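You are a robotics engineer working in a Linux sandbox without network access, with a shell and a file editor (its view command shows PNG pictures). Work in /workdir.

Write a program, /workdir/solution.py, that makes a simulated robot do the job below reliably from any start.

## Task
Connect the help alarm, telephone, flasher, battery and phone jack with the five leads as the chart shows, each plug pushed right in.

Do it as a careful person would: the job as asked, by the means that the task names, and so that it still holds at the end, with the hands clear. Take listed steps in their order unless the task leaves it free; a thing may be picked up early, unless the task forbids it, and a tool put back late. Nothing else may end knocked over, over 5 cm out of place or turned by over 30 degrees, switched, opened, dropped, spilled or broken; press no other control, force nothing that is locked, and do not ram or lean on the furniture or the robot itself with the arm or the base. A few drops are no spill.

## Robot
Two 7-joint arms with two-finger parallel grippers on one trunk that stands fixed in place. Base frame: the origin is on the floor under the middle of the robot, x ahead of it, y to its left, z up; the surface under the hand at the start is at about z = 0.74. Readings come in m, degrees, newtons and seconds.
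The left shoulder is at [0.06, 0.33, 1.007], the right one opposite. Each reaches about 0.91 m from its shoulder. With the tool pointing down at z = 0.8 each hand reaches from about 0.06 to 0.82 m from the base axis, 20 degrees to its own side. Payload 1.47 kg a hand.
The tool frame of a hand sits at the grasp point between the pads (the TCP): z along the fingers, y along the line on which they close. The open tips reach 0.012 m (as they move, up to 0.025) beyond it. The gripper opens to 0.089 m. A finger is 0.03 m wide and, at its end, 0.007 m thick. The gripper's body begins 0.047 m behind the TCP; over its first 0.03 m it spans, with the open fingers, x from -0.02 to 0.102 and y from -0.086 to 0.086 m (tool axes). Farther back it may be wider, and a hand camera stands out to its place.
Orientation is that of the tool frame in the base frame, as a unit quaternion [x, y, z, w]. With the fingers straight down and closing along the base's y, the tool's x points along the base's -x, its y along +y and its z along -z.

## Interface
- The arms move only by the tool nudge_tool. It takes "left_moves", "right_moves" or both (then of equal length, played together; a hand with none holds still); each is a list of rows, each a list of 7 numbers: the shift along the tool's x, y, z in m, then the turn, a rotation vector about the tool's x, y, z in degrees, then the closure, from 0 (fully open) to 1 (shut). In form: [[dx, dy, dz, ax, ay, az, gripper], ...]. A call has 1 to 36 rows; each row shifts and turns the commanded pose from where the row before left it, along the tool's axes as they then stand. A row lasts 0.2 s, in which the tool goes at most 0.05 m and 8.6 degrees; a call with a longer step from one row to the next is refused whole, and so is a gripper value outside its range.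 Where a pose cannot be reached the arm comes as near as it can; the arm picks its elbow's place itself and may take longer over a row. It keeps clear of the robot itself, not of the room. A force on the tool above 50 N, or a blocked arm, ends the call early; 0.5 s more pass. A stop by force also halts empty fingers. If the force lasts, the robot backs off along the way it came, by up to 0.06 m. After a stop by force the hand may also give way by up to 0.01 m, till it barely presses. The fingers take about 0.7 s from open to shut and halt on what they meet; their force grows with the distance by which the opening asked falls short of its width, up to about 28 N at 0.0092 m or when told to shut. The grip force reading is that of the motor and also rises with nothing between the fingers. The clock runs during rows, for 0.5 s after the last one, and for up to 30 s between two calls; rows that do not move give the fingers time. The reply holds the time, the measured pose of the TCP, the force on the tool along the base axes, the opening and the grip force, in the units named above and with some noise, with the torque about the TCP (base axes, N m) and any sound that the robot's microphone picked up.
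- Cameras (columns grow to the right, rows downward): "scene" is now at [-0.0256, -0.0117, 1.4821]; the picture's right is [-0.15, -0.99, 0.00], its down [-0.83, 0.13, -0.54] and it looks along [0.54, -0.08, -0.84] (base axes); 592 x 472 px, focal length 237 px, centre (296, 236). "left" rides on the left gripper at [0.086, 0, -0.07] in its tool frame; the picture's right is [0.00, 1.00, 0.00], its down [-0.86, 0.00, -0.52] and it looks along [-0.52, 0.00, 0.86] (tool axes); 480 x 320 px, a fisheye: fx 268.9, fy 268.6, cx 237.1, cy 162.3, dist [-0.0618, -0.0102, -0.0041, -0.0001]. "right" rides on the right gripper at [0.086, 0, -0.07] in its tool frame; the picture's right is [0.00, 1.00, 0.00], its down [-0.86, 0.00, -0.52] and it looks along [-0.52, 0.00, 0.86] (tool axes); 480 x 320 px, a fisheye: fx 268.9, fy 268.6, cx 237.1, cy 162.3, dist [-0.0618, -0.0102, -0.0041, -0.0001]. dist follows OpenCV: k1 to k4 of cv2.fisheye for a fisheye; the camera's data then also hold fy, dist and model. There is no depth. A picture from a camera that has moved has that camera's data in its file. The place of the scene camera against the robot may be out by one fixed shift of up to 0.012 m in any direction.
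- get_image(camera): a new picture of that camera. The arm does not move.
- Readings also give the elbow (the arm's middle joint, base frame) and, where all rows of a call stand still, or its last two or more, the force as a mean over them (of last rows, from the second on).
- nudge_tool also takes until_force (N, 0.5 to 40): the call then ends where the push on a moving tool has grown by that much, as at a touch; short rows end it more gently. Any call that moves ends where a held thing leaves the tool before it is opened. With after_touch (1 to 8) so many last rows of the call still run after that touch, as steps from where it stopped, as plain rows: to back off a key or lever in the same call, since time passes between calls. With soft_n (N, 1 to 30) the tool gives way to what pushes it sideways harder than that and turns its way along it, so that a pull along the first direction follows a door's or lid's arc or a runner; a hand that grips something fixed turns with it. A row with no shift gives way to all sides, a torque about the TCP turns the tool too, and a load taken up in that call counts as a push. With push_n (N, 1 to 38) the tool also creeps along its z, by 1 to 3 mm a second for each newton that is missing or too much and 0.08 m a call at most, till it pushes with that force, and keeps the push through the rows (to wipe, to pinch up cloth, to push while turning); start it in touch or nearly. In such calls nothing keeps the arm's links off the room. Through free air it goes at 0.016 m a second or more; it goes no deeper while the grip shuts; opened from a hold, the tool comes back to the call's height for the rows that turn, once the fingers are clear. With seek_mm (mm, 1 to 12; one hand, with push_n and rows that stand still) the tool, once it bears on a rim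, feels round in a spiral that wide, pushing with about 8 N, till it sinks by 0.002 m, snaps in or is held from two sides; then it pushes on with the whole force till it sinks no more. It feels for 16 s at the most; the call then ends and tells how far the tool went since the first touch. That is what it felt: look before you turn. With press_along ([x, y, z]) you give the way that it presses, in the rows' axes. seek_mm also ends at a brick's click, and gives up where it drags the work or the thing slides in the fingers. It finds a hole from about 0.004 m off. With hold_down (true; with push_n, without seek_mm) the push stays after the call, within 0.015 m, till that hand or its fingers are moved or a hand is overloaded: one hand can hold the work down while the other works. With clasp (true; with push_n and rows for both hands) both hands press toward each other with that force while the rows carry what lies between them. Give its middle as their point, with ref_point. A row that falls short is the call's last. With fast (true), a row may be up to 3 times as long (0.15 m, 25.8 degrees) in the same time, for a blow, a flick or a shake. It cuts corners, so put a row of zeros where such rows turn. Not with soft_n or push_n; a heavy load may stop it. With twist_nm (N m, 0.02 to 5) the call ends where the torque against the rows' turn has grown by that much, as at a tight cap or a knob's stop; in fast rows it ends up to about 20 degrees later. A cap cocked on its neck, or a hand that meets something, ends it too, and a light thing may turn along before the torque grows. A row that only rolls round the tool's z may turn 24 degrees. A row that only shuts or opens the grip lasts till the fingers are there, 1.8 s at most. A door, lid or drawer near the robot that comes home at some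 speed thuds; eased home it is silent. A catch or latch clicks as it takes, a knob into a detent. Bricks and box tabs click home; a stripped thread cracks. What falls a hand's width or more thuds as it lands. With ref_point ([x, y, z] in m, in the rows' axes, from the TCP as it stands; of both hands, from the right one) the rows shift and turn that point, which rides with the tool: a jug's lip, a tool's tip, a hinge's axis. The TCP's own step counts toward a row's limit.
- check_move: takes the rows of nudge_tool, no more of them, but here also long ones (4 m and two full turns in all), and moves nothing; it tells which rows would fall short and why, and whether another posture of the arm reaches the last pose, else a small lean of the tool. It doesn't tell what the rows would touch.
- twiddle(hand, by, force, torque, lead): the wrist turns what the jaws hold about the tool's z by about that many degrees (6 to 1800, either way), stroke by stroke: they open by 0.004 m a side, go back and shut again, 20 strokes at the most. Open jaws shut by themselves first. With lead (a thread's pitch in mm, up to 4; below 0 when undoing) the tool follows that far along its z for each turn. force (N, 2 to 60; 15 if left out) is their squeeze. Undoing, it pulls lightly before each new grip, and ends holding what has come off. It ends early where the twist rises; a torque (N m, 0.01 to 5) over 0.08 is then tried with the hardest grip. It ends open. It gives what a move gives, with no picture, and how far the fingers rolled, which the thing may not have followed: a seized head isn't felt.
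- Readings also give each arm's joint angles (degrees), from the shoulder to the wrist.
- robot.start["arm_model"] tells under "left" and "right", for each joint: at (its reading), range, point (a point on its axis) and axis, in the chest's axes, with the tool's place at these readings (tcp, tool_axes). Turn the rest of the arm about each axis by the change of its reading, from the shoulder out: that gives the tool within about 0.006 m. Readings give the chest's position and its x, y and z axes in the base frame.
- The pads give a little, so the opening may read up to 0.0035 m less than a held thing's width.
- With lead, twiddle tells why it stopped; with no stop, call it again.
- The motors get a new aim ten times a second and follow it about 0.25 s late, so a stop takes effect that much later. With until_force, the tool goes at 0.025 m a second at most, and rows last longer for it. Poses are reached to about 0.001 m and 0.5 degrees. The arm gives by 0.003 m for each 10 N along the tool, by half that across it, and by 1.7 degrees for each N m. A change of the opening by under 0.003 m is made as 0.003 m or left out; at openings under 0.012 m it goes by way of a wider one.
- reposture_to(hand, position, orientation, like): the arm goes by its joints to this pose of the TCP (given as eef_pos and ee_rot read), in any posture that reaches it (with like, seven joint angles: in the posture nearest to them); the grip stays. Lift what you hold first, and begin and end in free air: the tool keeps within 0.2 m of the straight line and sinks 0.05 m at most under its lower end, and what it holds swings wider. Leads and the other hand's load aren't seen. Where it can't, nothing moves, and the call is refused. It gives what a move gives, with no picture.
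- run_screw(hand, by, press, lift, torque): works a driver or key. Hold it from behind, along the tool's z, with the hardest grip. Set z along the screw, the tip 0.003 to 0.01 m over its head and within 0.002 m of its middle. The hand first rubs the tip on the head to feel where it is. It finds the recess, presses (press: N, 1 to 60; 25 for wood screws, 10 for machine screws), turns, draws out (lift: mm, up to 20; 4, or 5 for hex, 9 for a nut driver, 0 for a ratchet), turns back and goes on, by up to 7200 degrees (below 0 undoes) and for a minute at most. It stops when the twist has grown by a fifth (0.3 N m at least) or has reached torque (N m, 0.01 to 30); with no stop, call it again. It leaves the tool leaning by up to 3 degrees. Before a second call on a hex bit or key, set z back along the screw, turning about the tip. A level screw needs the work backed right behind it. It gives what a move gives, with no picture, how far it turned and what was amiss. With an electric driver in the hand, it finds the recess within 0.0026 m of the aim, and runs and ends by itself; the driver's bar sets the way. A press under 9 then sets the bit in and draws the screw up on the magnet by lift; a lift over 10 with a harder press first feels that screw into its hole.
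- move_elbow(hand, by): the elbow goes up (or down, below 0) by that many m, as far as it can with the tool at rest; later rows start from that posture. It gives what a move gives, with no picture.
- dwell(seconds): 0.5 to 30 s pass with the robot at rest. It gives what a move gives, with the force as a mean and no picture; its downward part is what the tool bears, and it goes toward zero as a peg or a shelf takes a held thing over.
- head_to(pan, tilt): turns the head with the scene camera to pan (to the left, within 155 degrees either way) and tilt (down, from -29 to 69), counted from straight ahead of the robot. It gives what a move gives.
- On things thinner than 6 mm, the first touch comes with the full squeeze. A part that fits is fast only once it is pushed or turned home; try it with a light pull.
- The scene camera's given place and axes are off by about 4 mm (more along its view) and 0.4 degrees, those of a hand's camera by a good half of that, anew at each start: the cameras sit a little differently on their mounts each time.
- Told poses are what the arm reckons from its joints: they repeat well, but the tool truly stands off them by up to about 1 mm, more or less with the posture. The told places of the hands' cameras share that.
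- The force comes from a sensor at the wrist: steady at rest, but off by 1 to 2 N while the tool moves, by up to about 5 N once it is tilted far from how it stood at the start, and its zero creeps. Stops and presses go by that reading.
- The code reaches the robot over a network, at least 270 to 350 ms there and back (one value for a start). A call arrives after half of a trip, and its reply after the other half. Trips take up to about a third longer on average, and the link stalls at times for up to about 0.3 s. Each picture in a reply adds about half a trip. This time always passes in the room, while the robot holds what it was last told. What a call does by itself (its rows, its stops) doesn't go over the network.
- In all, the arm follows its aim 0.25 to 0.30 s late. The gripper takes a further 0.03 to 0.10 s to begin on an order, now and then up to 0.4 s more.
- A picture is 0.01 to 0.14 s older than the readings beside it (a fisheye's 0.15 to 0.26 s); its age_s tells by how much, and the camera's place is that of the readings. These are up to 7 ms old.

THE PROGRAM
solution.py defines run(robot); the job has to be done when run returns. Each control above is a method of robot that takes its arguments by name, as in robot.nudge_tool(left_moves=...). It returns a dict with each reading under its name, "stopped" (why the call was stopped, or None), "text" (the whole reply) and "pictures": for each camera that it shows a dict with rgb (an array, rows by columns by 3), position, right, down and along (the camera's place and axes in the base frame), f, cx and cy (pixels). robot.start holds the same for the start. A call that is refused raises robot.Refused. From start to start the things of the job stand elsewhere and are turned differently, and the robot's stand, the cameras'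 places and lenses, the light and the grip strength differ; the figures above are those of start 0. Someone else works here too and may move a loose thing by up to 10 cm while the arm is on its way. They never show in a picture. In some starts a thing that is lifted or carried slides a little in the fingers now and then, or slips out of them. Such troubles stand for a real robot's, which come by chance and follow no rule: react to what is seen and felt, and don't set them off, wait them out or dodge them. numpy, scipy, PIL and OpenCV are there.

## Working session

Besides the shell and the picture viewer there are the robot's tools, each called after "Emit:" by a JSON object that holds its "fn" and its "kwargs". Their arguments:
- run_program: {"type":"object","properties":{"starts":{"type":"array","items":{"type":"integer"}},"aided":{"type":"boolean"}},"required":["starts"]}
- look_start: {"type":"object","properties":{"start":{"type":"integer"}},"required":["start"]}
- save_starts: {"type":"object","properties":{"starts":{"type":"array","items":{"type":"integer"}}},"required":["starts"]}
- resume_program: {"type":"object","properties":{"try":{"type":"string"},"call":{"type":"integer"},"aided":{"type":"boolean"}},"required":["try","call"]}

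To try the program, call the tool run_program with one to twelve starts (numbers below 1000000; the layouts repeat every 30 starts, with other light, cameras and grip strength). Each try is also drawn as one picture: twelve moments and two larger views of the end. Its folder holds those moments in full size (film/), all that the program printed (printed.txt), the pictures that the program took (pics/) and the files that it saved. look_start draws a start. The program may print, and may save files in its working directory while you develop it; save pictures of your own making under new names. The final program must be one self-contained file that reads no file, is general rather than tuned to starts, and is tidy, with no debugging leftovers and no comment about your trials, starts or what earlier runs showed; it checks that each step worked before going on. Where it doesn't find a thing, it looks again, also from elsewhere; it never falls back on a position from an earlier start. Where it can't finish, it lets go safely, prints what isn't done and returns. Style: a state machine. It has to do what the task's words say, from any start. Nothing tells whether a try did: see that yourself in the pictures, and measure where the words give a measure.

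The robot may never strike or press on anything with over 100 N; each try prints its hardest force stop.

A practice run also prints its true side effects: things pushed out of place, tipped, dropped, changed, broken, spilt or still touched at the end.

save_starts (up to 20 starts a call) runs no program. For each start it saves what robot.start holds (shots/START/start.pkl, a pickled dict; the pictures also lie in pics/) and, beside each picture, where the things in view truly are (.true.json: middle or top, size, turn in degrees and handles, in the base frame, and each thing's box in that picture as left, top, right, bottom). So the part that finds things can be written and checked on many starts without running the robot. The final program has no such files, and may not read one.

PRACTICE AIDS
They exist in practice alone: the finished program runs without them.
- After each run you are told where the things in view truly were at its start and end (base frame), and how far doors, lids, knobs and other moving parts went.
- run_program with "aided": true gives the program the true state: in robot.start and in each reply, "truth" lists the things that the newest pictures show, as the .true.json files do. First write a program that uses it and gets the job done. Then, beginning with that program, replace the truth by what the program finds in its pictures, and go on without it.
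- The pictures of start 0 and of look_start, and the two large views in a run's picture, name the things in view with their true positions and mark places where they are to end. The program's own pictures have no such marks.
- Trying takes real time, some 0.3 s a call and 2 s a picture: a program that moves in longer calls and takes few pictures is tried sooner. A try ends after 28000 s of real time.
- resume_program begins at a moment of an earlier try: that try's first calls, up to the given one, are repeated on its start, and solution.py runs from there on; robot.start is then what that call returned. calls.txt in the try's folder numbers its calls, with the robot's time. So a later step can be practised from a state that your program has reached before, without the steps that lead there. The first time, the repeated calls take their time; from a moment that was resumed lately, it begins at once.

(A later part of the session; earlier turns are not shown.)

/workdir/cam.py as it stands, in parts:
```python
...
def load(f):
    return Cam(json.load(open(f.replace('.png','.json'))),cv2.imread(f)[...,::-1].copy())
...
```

View /workdir/v/a.png

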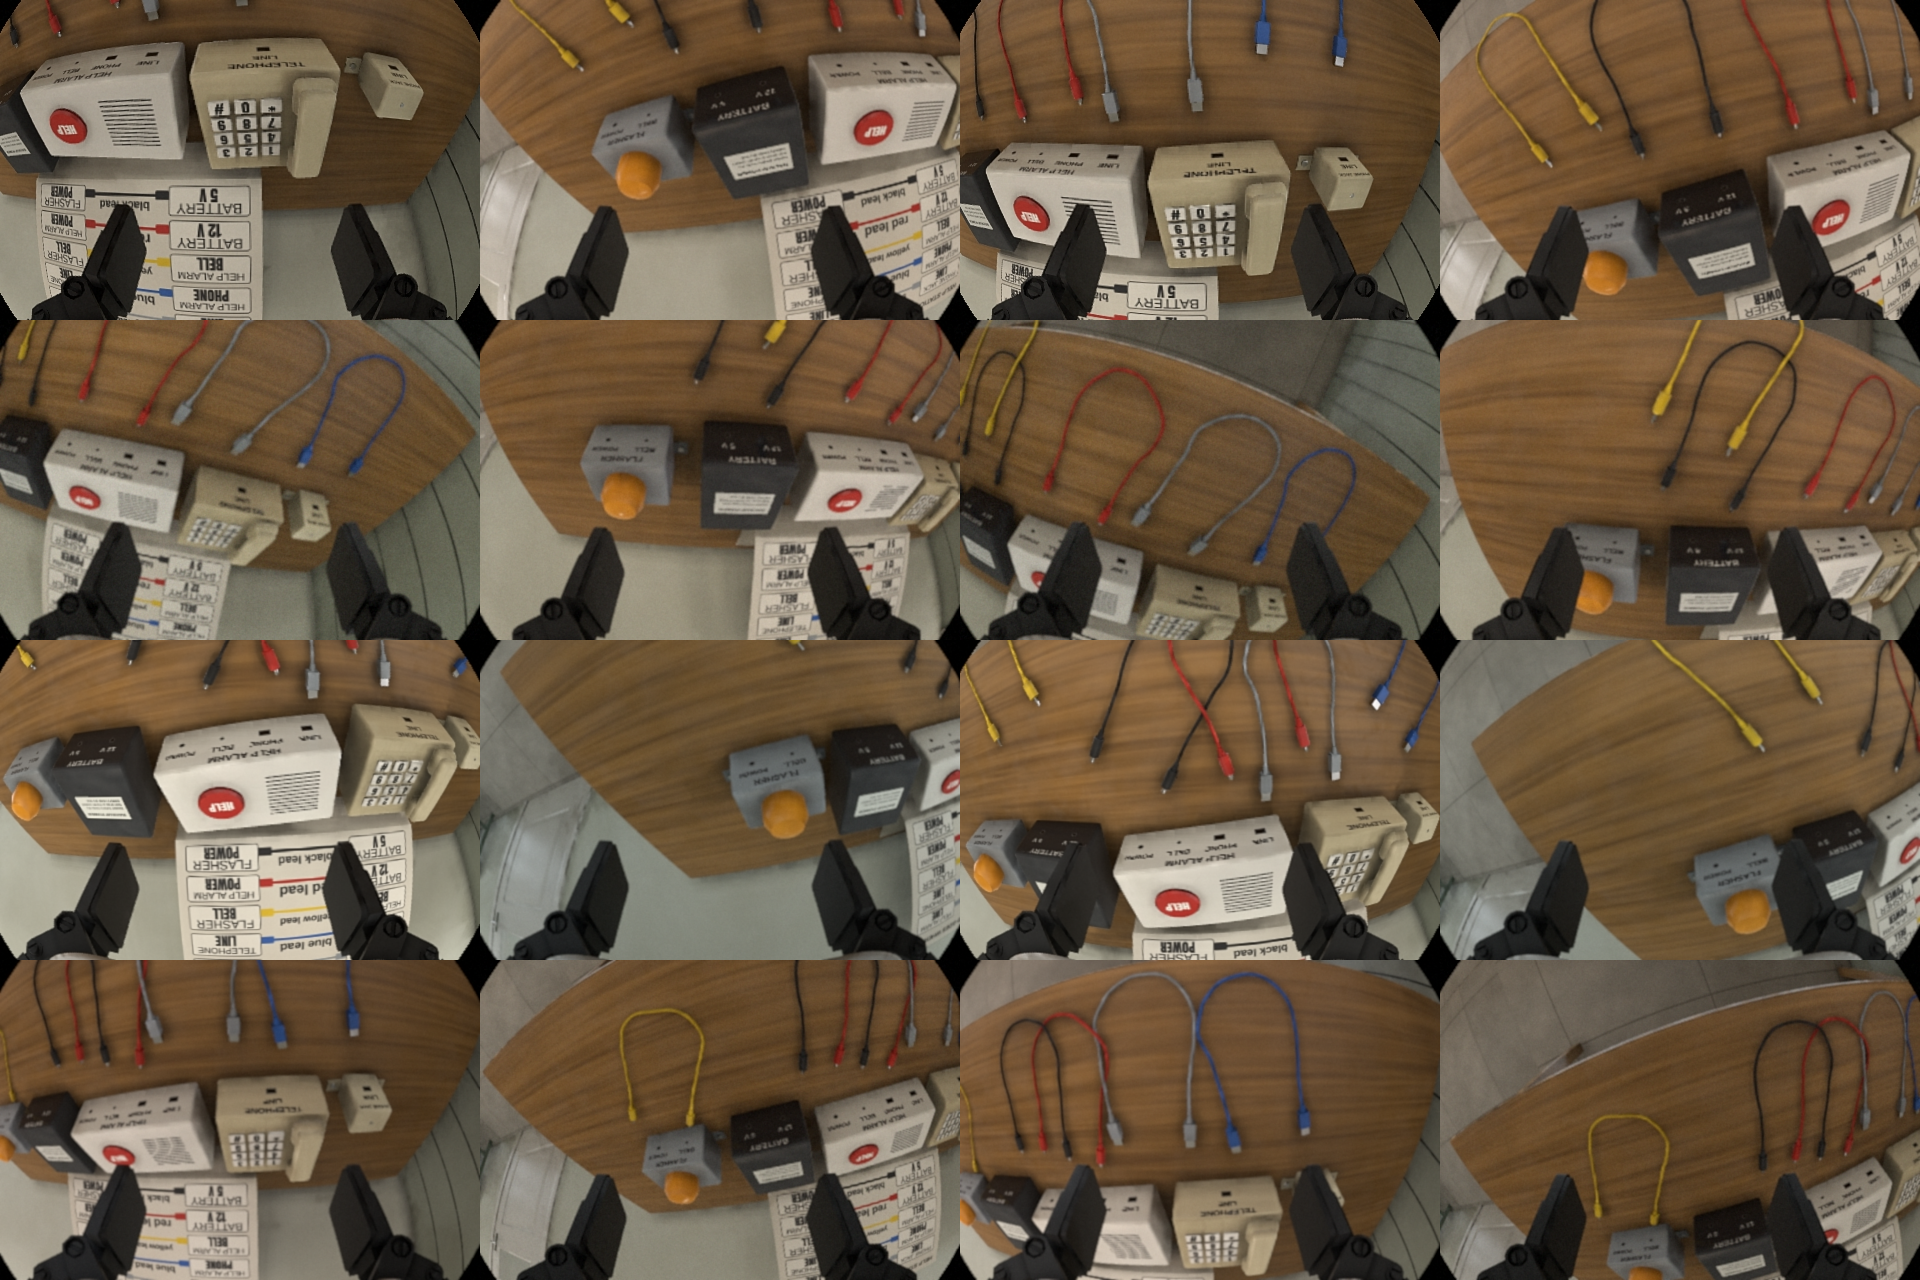

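```bash
cd /workdir; ls; cat cam.py; cat kin.py; cat lib.py
```

```text
cam.py
k2.py
kin.py
lib.py
mont.py
pics
runs
shots
solution.py
start0
v
import numpy as np, cv2, json, pickle
class Cam:
    def __init__(s,d,rgb=None):
        s.d=d; s.p=np.array(d['position'],float)
        R=np.array([d['right'],d['down'],d['along']],float).T
        u,_,vt=np.linalg.svd(R); s.R=u@vt
        s.fx=d['f']; s.fy=d.get('fy',d['f']); s.cx=d['cx']; s.cy=d['cy']; s.k=np.array(d['dist']) if 'dist' in d else None
        s.rgb=d.get('rgb',rgb)
    def proj(s,P):
        c=(np.asarray(P,float)-s.p)@s.R
        if s.k is None: return np.stack([s.cx+s.fx*c[...,0]/c[...,2],s.cy+s.fy*c[...,1]/c[...,2]],-1)
        r=np.hypot(c[...,0],c[...,1])+1e-12; t=np.arctan2(r,c[...,2]); t2=t*t
        td=t*(1+t2*(s.k[0]+t2*(s.k[1]+t2*(s.k[2]+t2*s.k[3]))))
        return np.stack([s.cx+s.fx*td*c[...,0]/r,s.cy+s.fy*td*c[...,1]/r],-1)
    def ray(s,uv):
        uv=np.asarray(uv,float); x=(uv[...,0]-s.cx)/s.fx; y=(uv[...,1]-s.cy)/s.fy
        if s.k is None: c=np.stack([x,y,np.ones_like(x)],-1); c/=np.linalg.norm(c,axis=-1,keepdims=True)
        else:
            td=np.hypot(x,y)+1e-12; t=td.copy()
            for _ in range(12):
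                t2=t*t; t=td/(1+t2*(s.k[0]+t2*(s.k[1]+t2*(s.k[2]+t2*s.k[3]))))
            c=np.stack([np.sin(t)*x/td,np.sin(t)*y/td,np.cos(t)],-1)
        return c@s.R.T
    def onz(s,uv,z):
        d=s.ray(uv); return s.p+d*((z-s.p[2])/d[...,2])[...,None]
    def warp(s,o,a,b,na,nb):
        P=np.asarray(o)+np.arange(na)[None,:,None]*np.asarray(a)+np.arange(nb)[:,None,None]*np.asarray(b)
        uv=s.proj(P).astype(np.float32)
        return cv2.remap(s.rgb,uv[...,0],uv[...,1],cv2.INTER_CUBIC)
def load(f):
    return Cam(json.load(open(f.replace('.png','.json'))),cv2.imread(f)[...,::-1].copy())
def tri(obs):
    A=np.zeros((3,3));b=np.zeros(3)
    for c,uv in obs:
        d=c.ray(uv); M=np.eye(3)-np.outer(d,d); A+=M; b+=M@c.p
    P=np.linalg.solve(A,b); return P,[np.round(c.proj(P)-uv,1) for c,uv in obs]
def save(f,rgb): cv2.imwrite(f,np.ascontiguousarray(rgb[...,::-1]))
import numpy as np
from scipy.spatial.transform import Rotation as Rot
def rod(a,t):
    K=np.array([[0,-a[2],a[1]],[a[2],0,-a[0]],[-a[1],a[0],0]]); return np.eye(3)+np.sin(t)*K+(1-np.cos(t))*K@K
class Kin:
    def __init__(s,start,h):
        m=start['arm_model'][h]; c=np.array(start['chest position'])
        s.at=np.radians(m['at']); s.lim=np.radians(m['range']); s.pt=np.array(m['point'])+c; s.ax=np.array(m['axis']); s.ax/=np.linalg.norm(s.ax,axis=1)[:,None]
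        s.tcp=np.array(m['tcp'])+c; s.R0=np.array(m['tool_axes']).T
    def fk(s,q):
        R=np.eye(3); t=np.zeros(3); P=[];A=[]
        for i in range(7):
            P.append(R@s.pt[i]+t); A.append(R@s.ax[i])
            Ri=rod(s.ax[i],q[i]-s.at[i]); t=t+R@(s.pt[i]-Ri@s.pt[i]); R=R@Ri
        p=R@s.tcp+t; P=np.array(P); A=np.array(A)
        return p,R@s.R0,np.vstack([np.cross(A,p-P).T,A.T]),P
    def track(s,q,p,R,n=20,W=np.ones(7)):
        p0,R0,_,_=s.fk(q); rv=Rot.from_matrix(R@R0.T).as_rotvec()
        for i in list(range(1,n+1))+[n,n]:
            pc,Rc,J,_=s.fk(q)
            e=np.r_[p0+(p-p0)*i/n-pc,Rot.from_matrix(Rot.from_rotvec(rv*i/n).as_matrix()@R0@Rc.T).as_rotvec()]
            q=q+W*(J.T@np.linalg.solve((J*W)@J.T+1e-6*np.eye(6),e))
        return q
import numpy as np, pickle, time
from scipy.spatial.transform import Rotation as Rot
np.set_printoptions(suppress=True,precision=4,linewidth=200)
def Rz(d): return Rot.from_euler('z',d,degrees=True).as_matrix()
def tool_R(yaw,pitch):
    t=np.radians(pitch)
    return Rz(yaw)@np.array([[-np.cos(t),0,np.sin(t)],[0,1,0],[-np.sin(t),0,-np.cos(t)]])
def fwd(y): return np.array([np.cos(np.radians(y)),np.sin(np.radians(y)),0])
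def lft(y): return fwd(y+90)
UP=np.array([0,0,1.])
class B:
    def __init__(s,robot):
        s.r=robot; s.last=robot.start; s.g={'left':0,'right':0}; s.log=[]
        s.cmd={h:s.pose(h) for h in s.g}
    def pose(s,h):
        return np.array(s.last[h+'_eef_pos']),Rot.from_quat(s.last[h+'_ee_rot']).as_matrix()
    def rows(s,h,p,R,g=None,step=0.04,ang=7,start=None):
        p0,R0=start or s.cmd[h]
        if g is not None: s.g[h]=g
        rv=Rot.from_matrix(R0.T@R).as_rotvec()
        n=int(max(1,np.ceil(np.linalg.norm(p-p0)/step),np.ceil(np.degrees(np.linalg.norm(rv))/ang)))
        out=[]
        for i in range(n):
            Ri=R0@Rot.from_rotvec(rv*i/n).as_matrix()
            out.append([float(x) for x in [*(Ri.T@(p-p0)/n),*np.degrees(rv/n),s.g[h]]])
        return out
    def call(s,name,**k):
        r=getattr(s.r,name)(**k)
        if 'left_eef_pos' in r: s.last=r
        s.log.append((name,k,r))
        if r.get('stopped'): print('  STOP',r.get('stopped'))
        ex=[l for l in r['text'].split('\n') if not l.startswith(('t:','left_','right_','chest','head','left joints','right joints','taken','stops so far','stopped in','hardest'))]
        if ex: print('  TEXT',ex)
        return r
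    def show(s,h,tag=''):
        r=s.last
        print(len(s.log),tag,'cmd',s.cmd[h][0],'got',r[h+'_eef_pos'],'F',r.get(h+'_mean force',r[h+'_contact_force']),'T',r[h+'_wrist_torque'],'w',r[h+'_width'],r[h+'_finger_force'],'t',r['t'])
    def move(s,h,p,R=None,g=None,step=0.04,still=0,tag='',**k):
        if R is None: R=s.cmd[h][1]
        rows=s.rows(h,np.array(p),R,g,step)+[[0]*6+[s.g[h]]]*still
        r=s.call('nudge_tool',**{h+'_moves':rows},**k)
        s.cmd[h]=s.pose(h) if (r['stopped'] or 'push_n' in k) else (np.array(p,float),R)
        s.show(h,tag)
        return r
    def by(s,h,d,**k): return s.move(h,s.cmd[h][0]+np.array(d),**k)
    def grip(s,h,g): return s.by(h,[0,0,0],g=g,still=2,tag='grip')
    def pic(s,h): return s.call('get_image',camera=h)
    def truth(s,name):
        for t in s.log[-1][2].get('truth',[]):
            if name in t['name']: print('   ',t['name'],t['centre'],t.get('yaw'),t.get('tilt'))
    def save(s,n='log.pkl'): pickle.dump(s.log,open(n,'wb'))
```

View /workdir/start0/pics/000_scene.png

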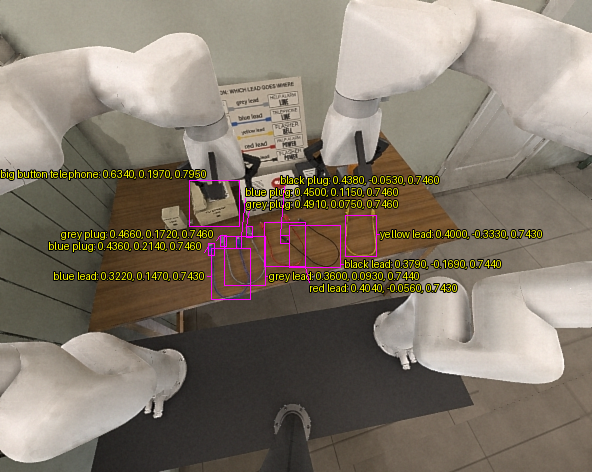

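```bash
cd /workdir; ls runs/009_start31 runs/009_start31/pics; cat solution.py | tail -40; python3 -c "
import pickle
L=pickle.load(open('runs/009_start31/log.pkl','rb'))
for n,k,r in L: print(n,list(r.get('pictures',{}).keys()),len(r.get('truth',[])))
for t in L[0][2]['truth']: print(t)
print(L[0][2].keys())
"
```

```text
runs/009_start31:
calls.txt
film
film.png
log.pkl
pics
printed.txt
solution.py

runs/009_start31/pics:
000_left.json
000_left.png
000_right.json
000_right.png
000_scene.json
000_scene.png
003_left.json
003_left.png
004_right.json
004_right.png
006_scene.json
006_scene.png
008_left.json
008_left.png
009_right.json
009_right.png
012_left.json
012_left.png
013_right.json
013_right.png
        s.at=np.radians(m['at']); s.lim=np.radians(m['range']); s.pt=np.array(m['point'])+c; s.ax=np.array(m['axis']); s.ax/=np.linalg.norm(s.ax,axis=1)[:,None]
        s.tcp=np.array(m['tcp'])+c; s.R0=np.array(m['tool_axes']).T
    def fk(s,q):
        R=np.eye(3); t=np.zeros(3); P=[];A=[]
        for i in range(7):
            P.append(R@s.pt[i]+t); A.append(R@s.ax[i])
            Ri=rod(s.ax[i],q[i]-s.at[i]); t=t+R@(s.pt[i]-Ri@s.pt[i]); R=R@Ri
        p=R@s.tcp+t; P=np.array(P); A=np.array(A)
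        return p,R@s.R0,np.vstack([np.cross(A,p-P).T,A.T]),P
    def track(s,q,p,R,n=20,W=np.ones(7)):
        p0,R0,_,_=s.fk(q); rv=Rot.from_matrix(R@R0.T).as_rotvec()
        for i in list(range(1,n+1))+[n,n]:
            pc,Rc,J,_=s.fk(q)
            e=np.r_[p0+(p-p0)*i/n-pc,Rot.from_matrix(Rot.from_rotvec(rv*i/n).as_matrix()@R0@Rc.T).as_rotvec()]
            q=q+W*(J.T@np.linalg.solve((J*W)@J.T+1e-6*np.eye(6),e))
        return q
def run(robot):
    b=B(robot)
    K={h:Kin(robot.start,h) for h in ('left','right')}
    def both(T):
        R={h:b.rows(h,np.array(p),Rm) for h,(p,Rm) in T.items()}
        n=max(len(r) for r in R.values())+2
        b.call('nudge_tool',**{h+'_moves':r+[[0]*7]*(n-len(r)) for h,r in R.items()})
        for h in T: b.cmd[h]=b.pose(h)
    t0=time.time()
    A={'left':([0.50,0.19,1.0],tool_R(8,20)),'right':([0.50,-0.19,1.0],tool_R(-8,20))}
    for h in ('right','left'):
        p,R=A[h]; s=1 if h=='left' else -1
        q=K[h].track(np.radians([20,-15,0,135,0,45,-150]),np.array(p),R)
        if abs(b.last[h+'_joint angles'][6]-np.degrees(q[6]))>90 or h=='right':
            r=b.call('reposture_to',hand=h,position=p,orientation=list(Rot.from_matrix(R).as_quat()),like=list(np.degrees(q)))
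            print(h,np.degrees(q),r[h+'_joint angles'],r[h+'_eef_pos'],r['t']); b.cmd[h]=b.pose(h)
    both(A)
    b.pic('left'); b.pic('right'); b.pic('scene')
    both({'left':([0.46,0.19,0.97],tool_R(8,0)),'right':([0.46,-0.19,0.97],tool_R(-8,0))})
    b.pic('left'); b.pic('right')
    both({'left':([0.50,0.25,0.92],tool_R(12,15)),'right':([0.50,-0.10,0.92],tool_R(-8,15))})
    b.pic('left'); b.pic('right')
    b.log.insert(0,('start',{},robot.start))
    b.save(); print('real',time.time()-t0)
start ['scene', 'right', 'left'] 16
reposture_to [] 16
nudge_tool [] 16
get_image ['left'] 16
get_image ['right'] 16
get_image ['scene'] 16
nudge_tool [] 16
get_image ['left'] 16
get_image ['right'] 16
nudge_tool [] 16
get_image ['left'] 16
get_image ['right'] 16
{'name': 'grey lead', 'centre': [0.355, 0.109, 0.743], 'corners': [[0.308, 0.055, 0.742], [0.465, 0.085, 0.746], [0.44, 0.182, 0.746], [0.283, 0.126, 0.742]], 'top_z': 0.746}
{'name': 'grey plug', 'centre': [0.462, 0.187, 0.746], 'size': [0.015, 0.013, 0.049], 'yaw': -76.0, 'tilt': 90, 'foot_top_z': [0.74, 0.753]}
{'name': 'grey plug', 'centre': [0.486, 0.09, 0.746], 'size': [0.015, 0.013, 0.049], 'yaw': -76.0, 'tilt': 90, 'foot_top_z': [0.74, 0.753]}
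{'name': 'blue lead', 'centre': [0.255, 0.284, 0.742], 'corners': [[0.204, 0.234, 0.742], [0.36, 0.246, 0.746], [0.348, 0.346, 0.746], [0.184, 0.31, 0.741]], 'top_z': 0.746}
{'name': 'blue plug', 'centre': [0.37, 0.348, 0.746], 'size': [0.015, 0.013, 0.049], 'yaw': -83.0, 'tilt': 90, 'foot_top_z': [0.74, 0.753]}
{'name': 'blue plug', 'centre': [0.382, 0.249, 0.746], 'size': [0.015, 0.013, 0.049], 'yaw': -83.0, 'tilt': 90, 'foot_top_z': [0.74, 0.753]}
{'name': 'yellow lead', 'centre': [0.377, -0.396, 0.743], 'corners': [[0.338, -0.46, 0.742], [0.488, -0.401, 0.746], [0.447, -0.309, 0.746], [0.303, -0.387, 0.742]], 'top_z': 0.746}
{'name': 'yellow plug', 'centre': [0.468, -0.3, 0.746], 'size': [0.013, 0.013, 0.05], 'yaw': -66.0, 'tilt': 90, 'foot_top_z': [0.74, 0.753]}
{'name': 'yellow plug', 'centre': [0.509, -0.391, 0.746], 'size': [0.013, 0.013, 0.05], 'yaw': -66.0, 'tilt': 90, 'foot_top_z': [0.74, 0.753]}
{'name': 'red lead', 'centre': [0.371, -0.042, 0.743], 'corners': [[0.318, -0.096, 0.742], [0.482, -0.058, 0.746], [0.451, 0.037, 0.746], [0.307, -0.014, 0.742]], 'top_z': 0.746}
{'name': 'red plug', 'centre': [0.47, 0.043, 0.746], 'size': [0.013, 0.013, 0.046], 'yaw': -72.0, 'tilt': 90, 'foot_top_z': [0.74, 0.753]}
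{'name': 'red plug', 'centre': [0.501, -0.052, 0.746], 'size': [0.013, 0.013, 0.046], 'yaw': -72.0, 'tilt': 90, 'foot_top_z': [0.74, 0.753]}
{'name': 'black lead', 'centre': [0.39, -0.217, 0.743], 'corners': [[0.329, -0.26, 0.742], [0.496, -0.252, 0.746], [0.482, -0.153, 0.746], [0.318, -0.192, 0.742]], 'top_z': 0.746}
{'name': 'black plug', 'centre': [0.502, -0.15, 0.746], 'size': [0.013, 0.013, 0.046], 'yaw': -82.0, 'tilt': 90, 'foot_top_z': [0.74, 0.753]}
{'name': 'black plug', 'centre': [0.517, -0.249, 0.746], 'size': [0.013, 0.013, 0.046], 'yaw': -82.0, 'tilt': 90, 'foot_top_z': [0.74, 0.753]}
{'name': 'backup power pack', 'centre': [0.663, -0.16, 0.784], 'size': [0.12, 0.16, 0.087], 'yaw': -78.0, 'tilt': 0, 'foot_top_z': [0.74, 0.827]}
dict_keys(['stopped', 'text', 't', 'left_eef_pos', 'left_ee_rot', 'left_contact_force', 'left_wrist_torque', 'left_width', 'left_finger_force', 'left_joint angles', 'left_elbow', 'right_eef_pos', 'right_ee_rot', 'right_contact_force', 'right_wrist_torque', 'right_width', 'right_finger_force', 'right_joint angles', 'right_elbow', 'chest position', 'chest axes', 'head pan, tilt', 'truth', 'pictures', 'arm_model'])
```

```bash
cd /workdir; python3 mont.py v/m.png 2 1.6 runs/009_start31/pics/003_left.png runs/009_start31/pics/004_right.png runs/009_start31/pics/008_left.png runs/009_start31/pics/009_right.png runs/009_start31/pics/012_left.png runs/009_start31/pics/013_right.png; cat mont.py
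```

```text
import cv2, numpy as np, sys
def mont(ims, cols, out, scale=1):
    h=max(i.shape[0] for i in ims); w=max(i.shape[1] for i in ims)
    rows=(len(ims)+cols-1)//cols
    M=np.zeros((rows*h,cols*w,3),np.uint8)
    for k,i in enumerate(ims):
        M[(k//cols)*h:(k//cols)*h+i.shape[0],(k%cols)*w:(k%cols)*w+i.shape[1]]=i
    if scale!=1: M=cv2.resize(M,None,fx=scale,fy=scale,interpolation=cv2.INTER_CUBIC)
    cv2.imwrite(out,M)
if __name__=='__main__':
    out=sys.argv[1]; cols=int(sys.argv[2]); sc=float(sys.argv[3])
    mont([cv2.imread(f) for f in sys.argv[4:]],cols,out,sc)
```

View /workdir/v/m.png

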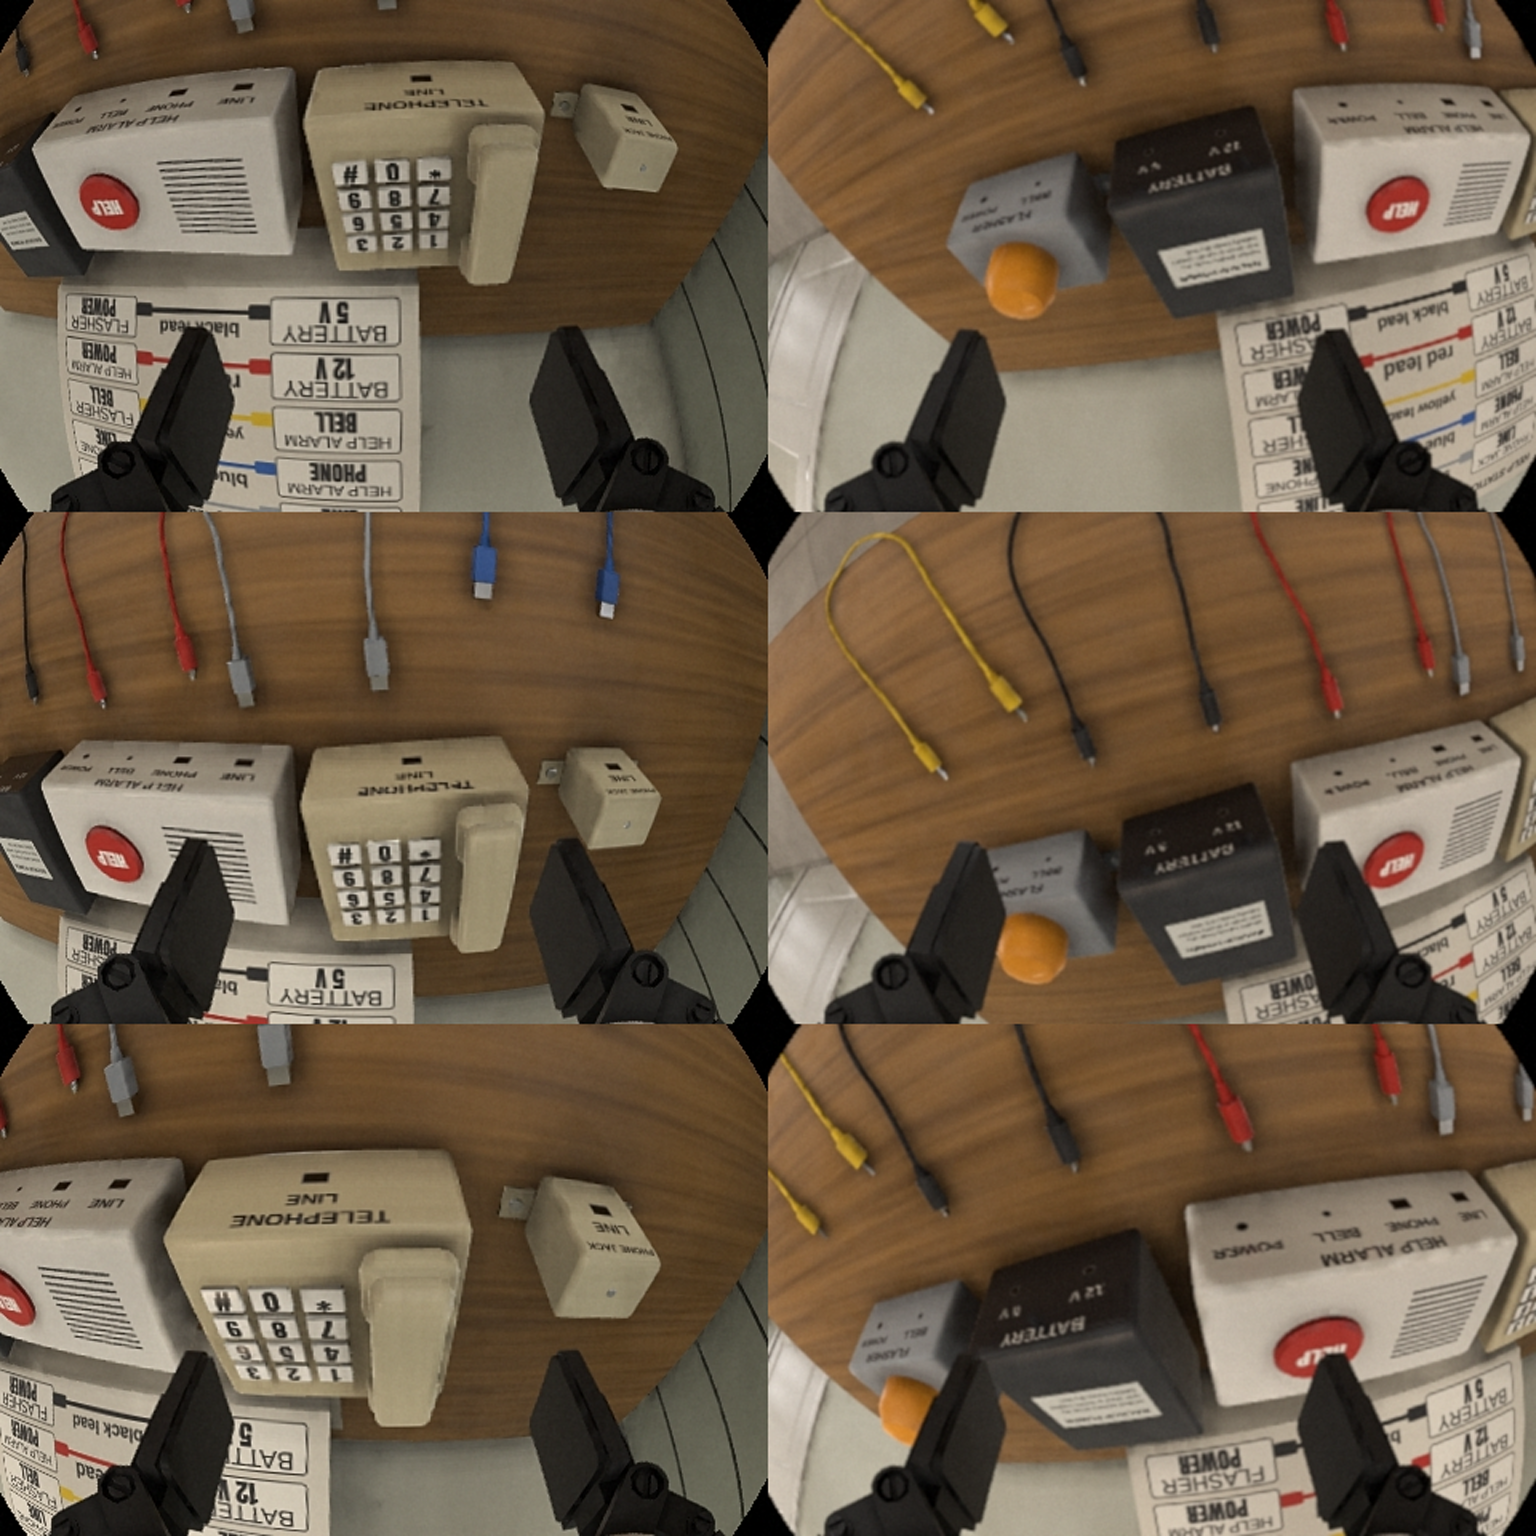

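View /workdir/runs/009_start31/pics/006_scene.png

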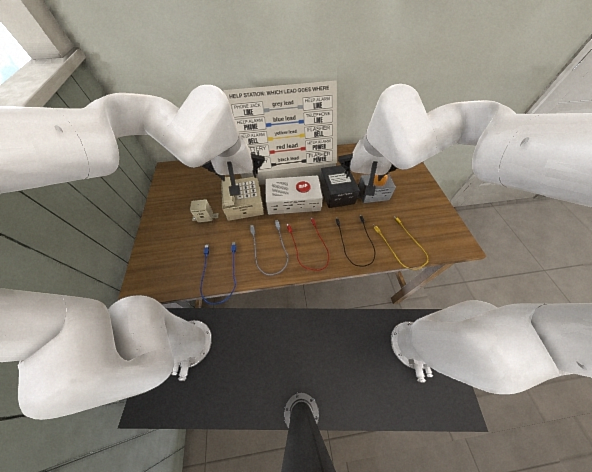

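```bash
cd /workdir; ls runs; for d in runs/006* runs/007* runs/008*; do echo $d; ls $d/pics | grep png | tr '\n' ' '; echo; done
```

```text
003_start0
004_start0
005_start0
006_start0
007_start0
008_start0
009_start31
009_start32
009_start33
009_start34
009_start35
009_start36
009_start41
009_start49
009_start51
009_start56
009_start57
009_start58
runs/006_start0
000_left.png 000_right.png 000_scene.png 005_left.png 007_left.png 010_left.png 012_left.png 031_left.png 037_left.png 042_left.png 044_left.png 047_left.png 049_left.png 069_left.png 075_left.png 082_right.png 084_right.png 087_right.png 089_right.png 100_right.png 106_right.png 
runs/007_start0
000_left.png 000_right.png 000_scene.png 008_left.png 011_left.png 042_left.png 076_left.png 082_left.png 092_right.png 095_right.png 124_right.png 156_right.png 162_right.png 169_right.png 172_right.png 196_right.png 228_right.png 234_right.png 
runs/008_start0
000_left.png 000_right.png 000_scene.png 009_right.png 012_right.png 046_right.png 052_right.png 061_left.png 065_left.png 099_left.png 106_left.png 
```

```bash
cd /workdir; python3 mont.py v/m.png 3 1.25 runs/007_start0/pics/{008_left,011_left,042_left,092_right,095_right,124_right,169_right,172_right,196_right}.png runs/008_start0/pics/{061_left,065_left,106_left}.png
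```

```text
(no output)
```

View /workdir/v/m.png

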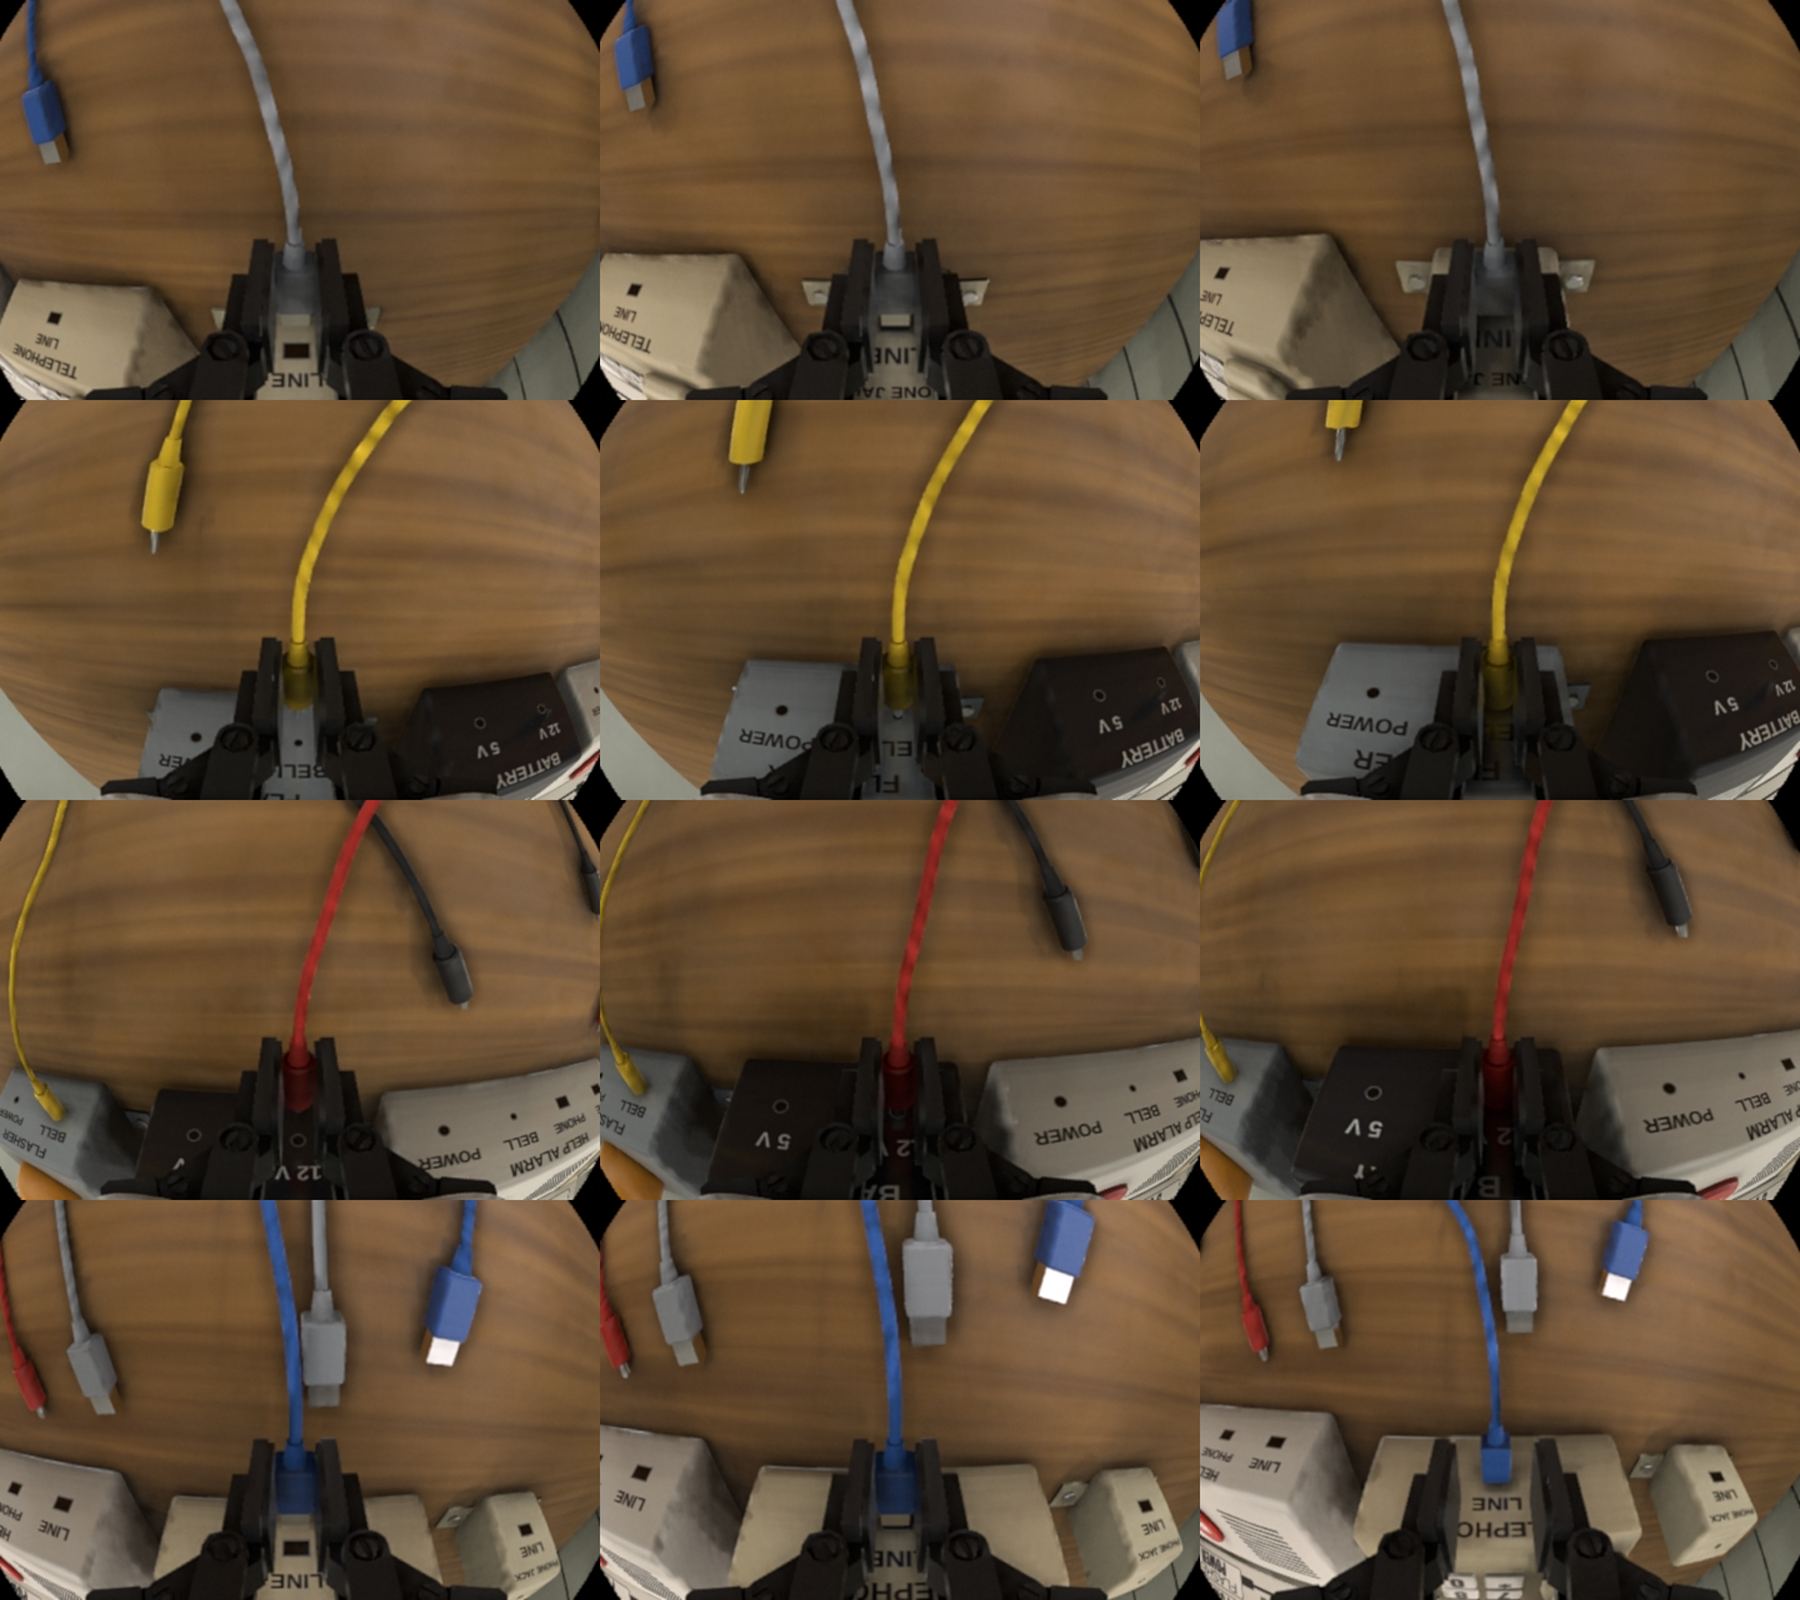

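```bash
cd /workdir; python3 - <<'E'
import cv2, numpy as np, glob
fs=sorted(glob.glob('shots/*/pics/*left.png')+glob.glob('shots/*/pics/*right.png'))
print(len(fs))
S=np.array([cv2.imread(f) for f in fs]).astype(np.float32)
g=S.mean(3)
med=np.median(g,0)
im=np.clip((med/255)**0.6*300,0,255).astype(np.uint8)
c=im[190:320,20:460]
c=cv2.resize(c,None,fx=4,fy=4,interpolation=cv2.INTER_CUBIC)
one=cv2.imread('runs/009_start31/pics/003_left.png')[190:320,20:460]
one=np.clip((one/255)**0.5*300,0,255).astype(np.uint8)
one=cv2.resize(one,None,fx=4,fy=4,interpolation=cv2.INTER_CUBIC)
M=np.vstack([cv2.cvtColor(c,cv2.COLOR_GRAY2BGR),one])
for u in range(20,460,20):
    cv2.putText(M,str(u),((u-20)*4,12),0,0.4,(0,0,255)); cv2.line(M,((u-20)*4+2,14),((u-20)*4+2,22),(0,0,255))
for v in range(200,320,20):
    for o in (0,520): cv2.putText(M,str(v),(860,(v-190)*4+o+6),0,0.4,(0,0,255)); cv2.line(M,(840,(v-190)*4+o+2),(855,(v-190)*4+o+2),(0,0,255))
cv2.imwrite('v/m.png',M)
E
```

```text
60
```

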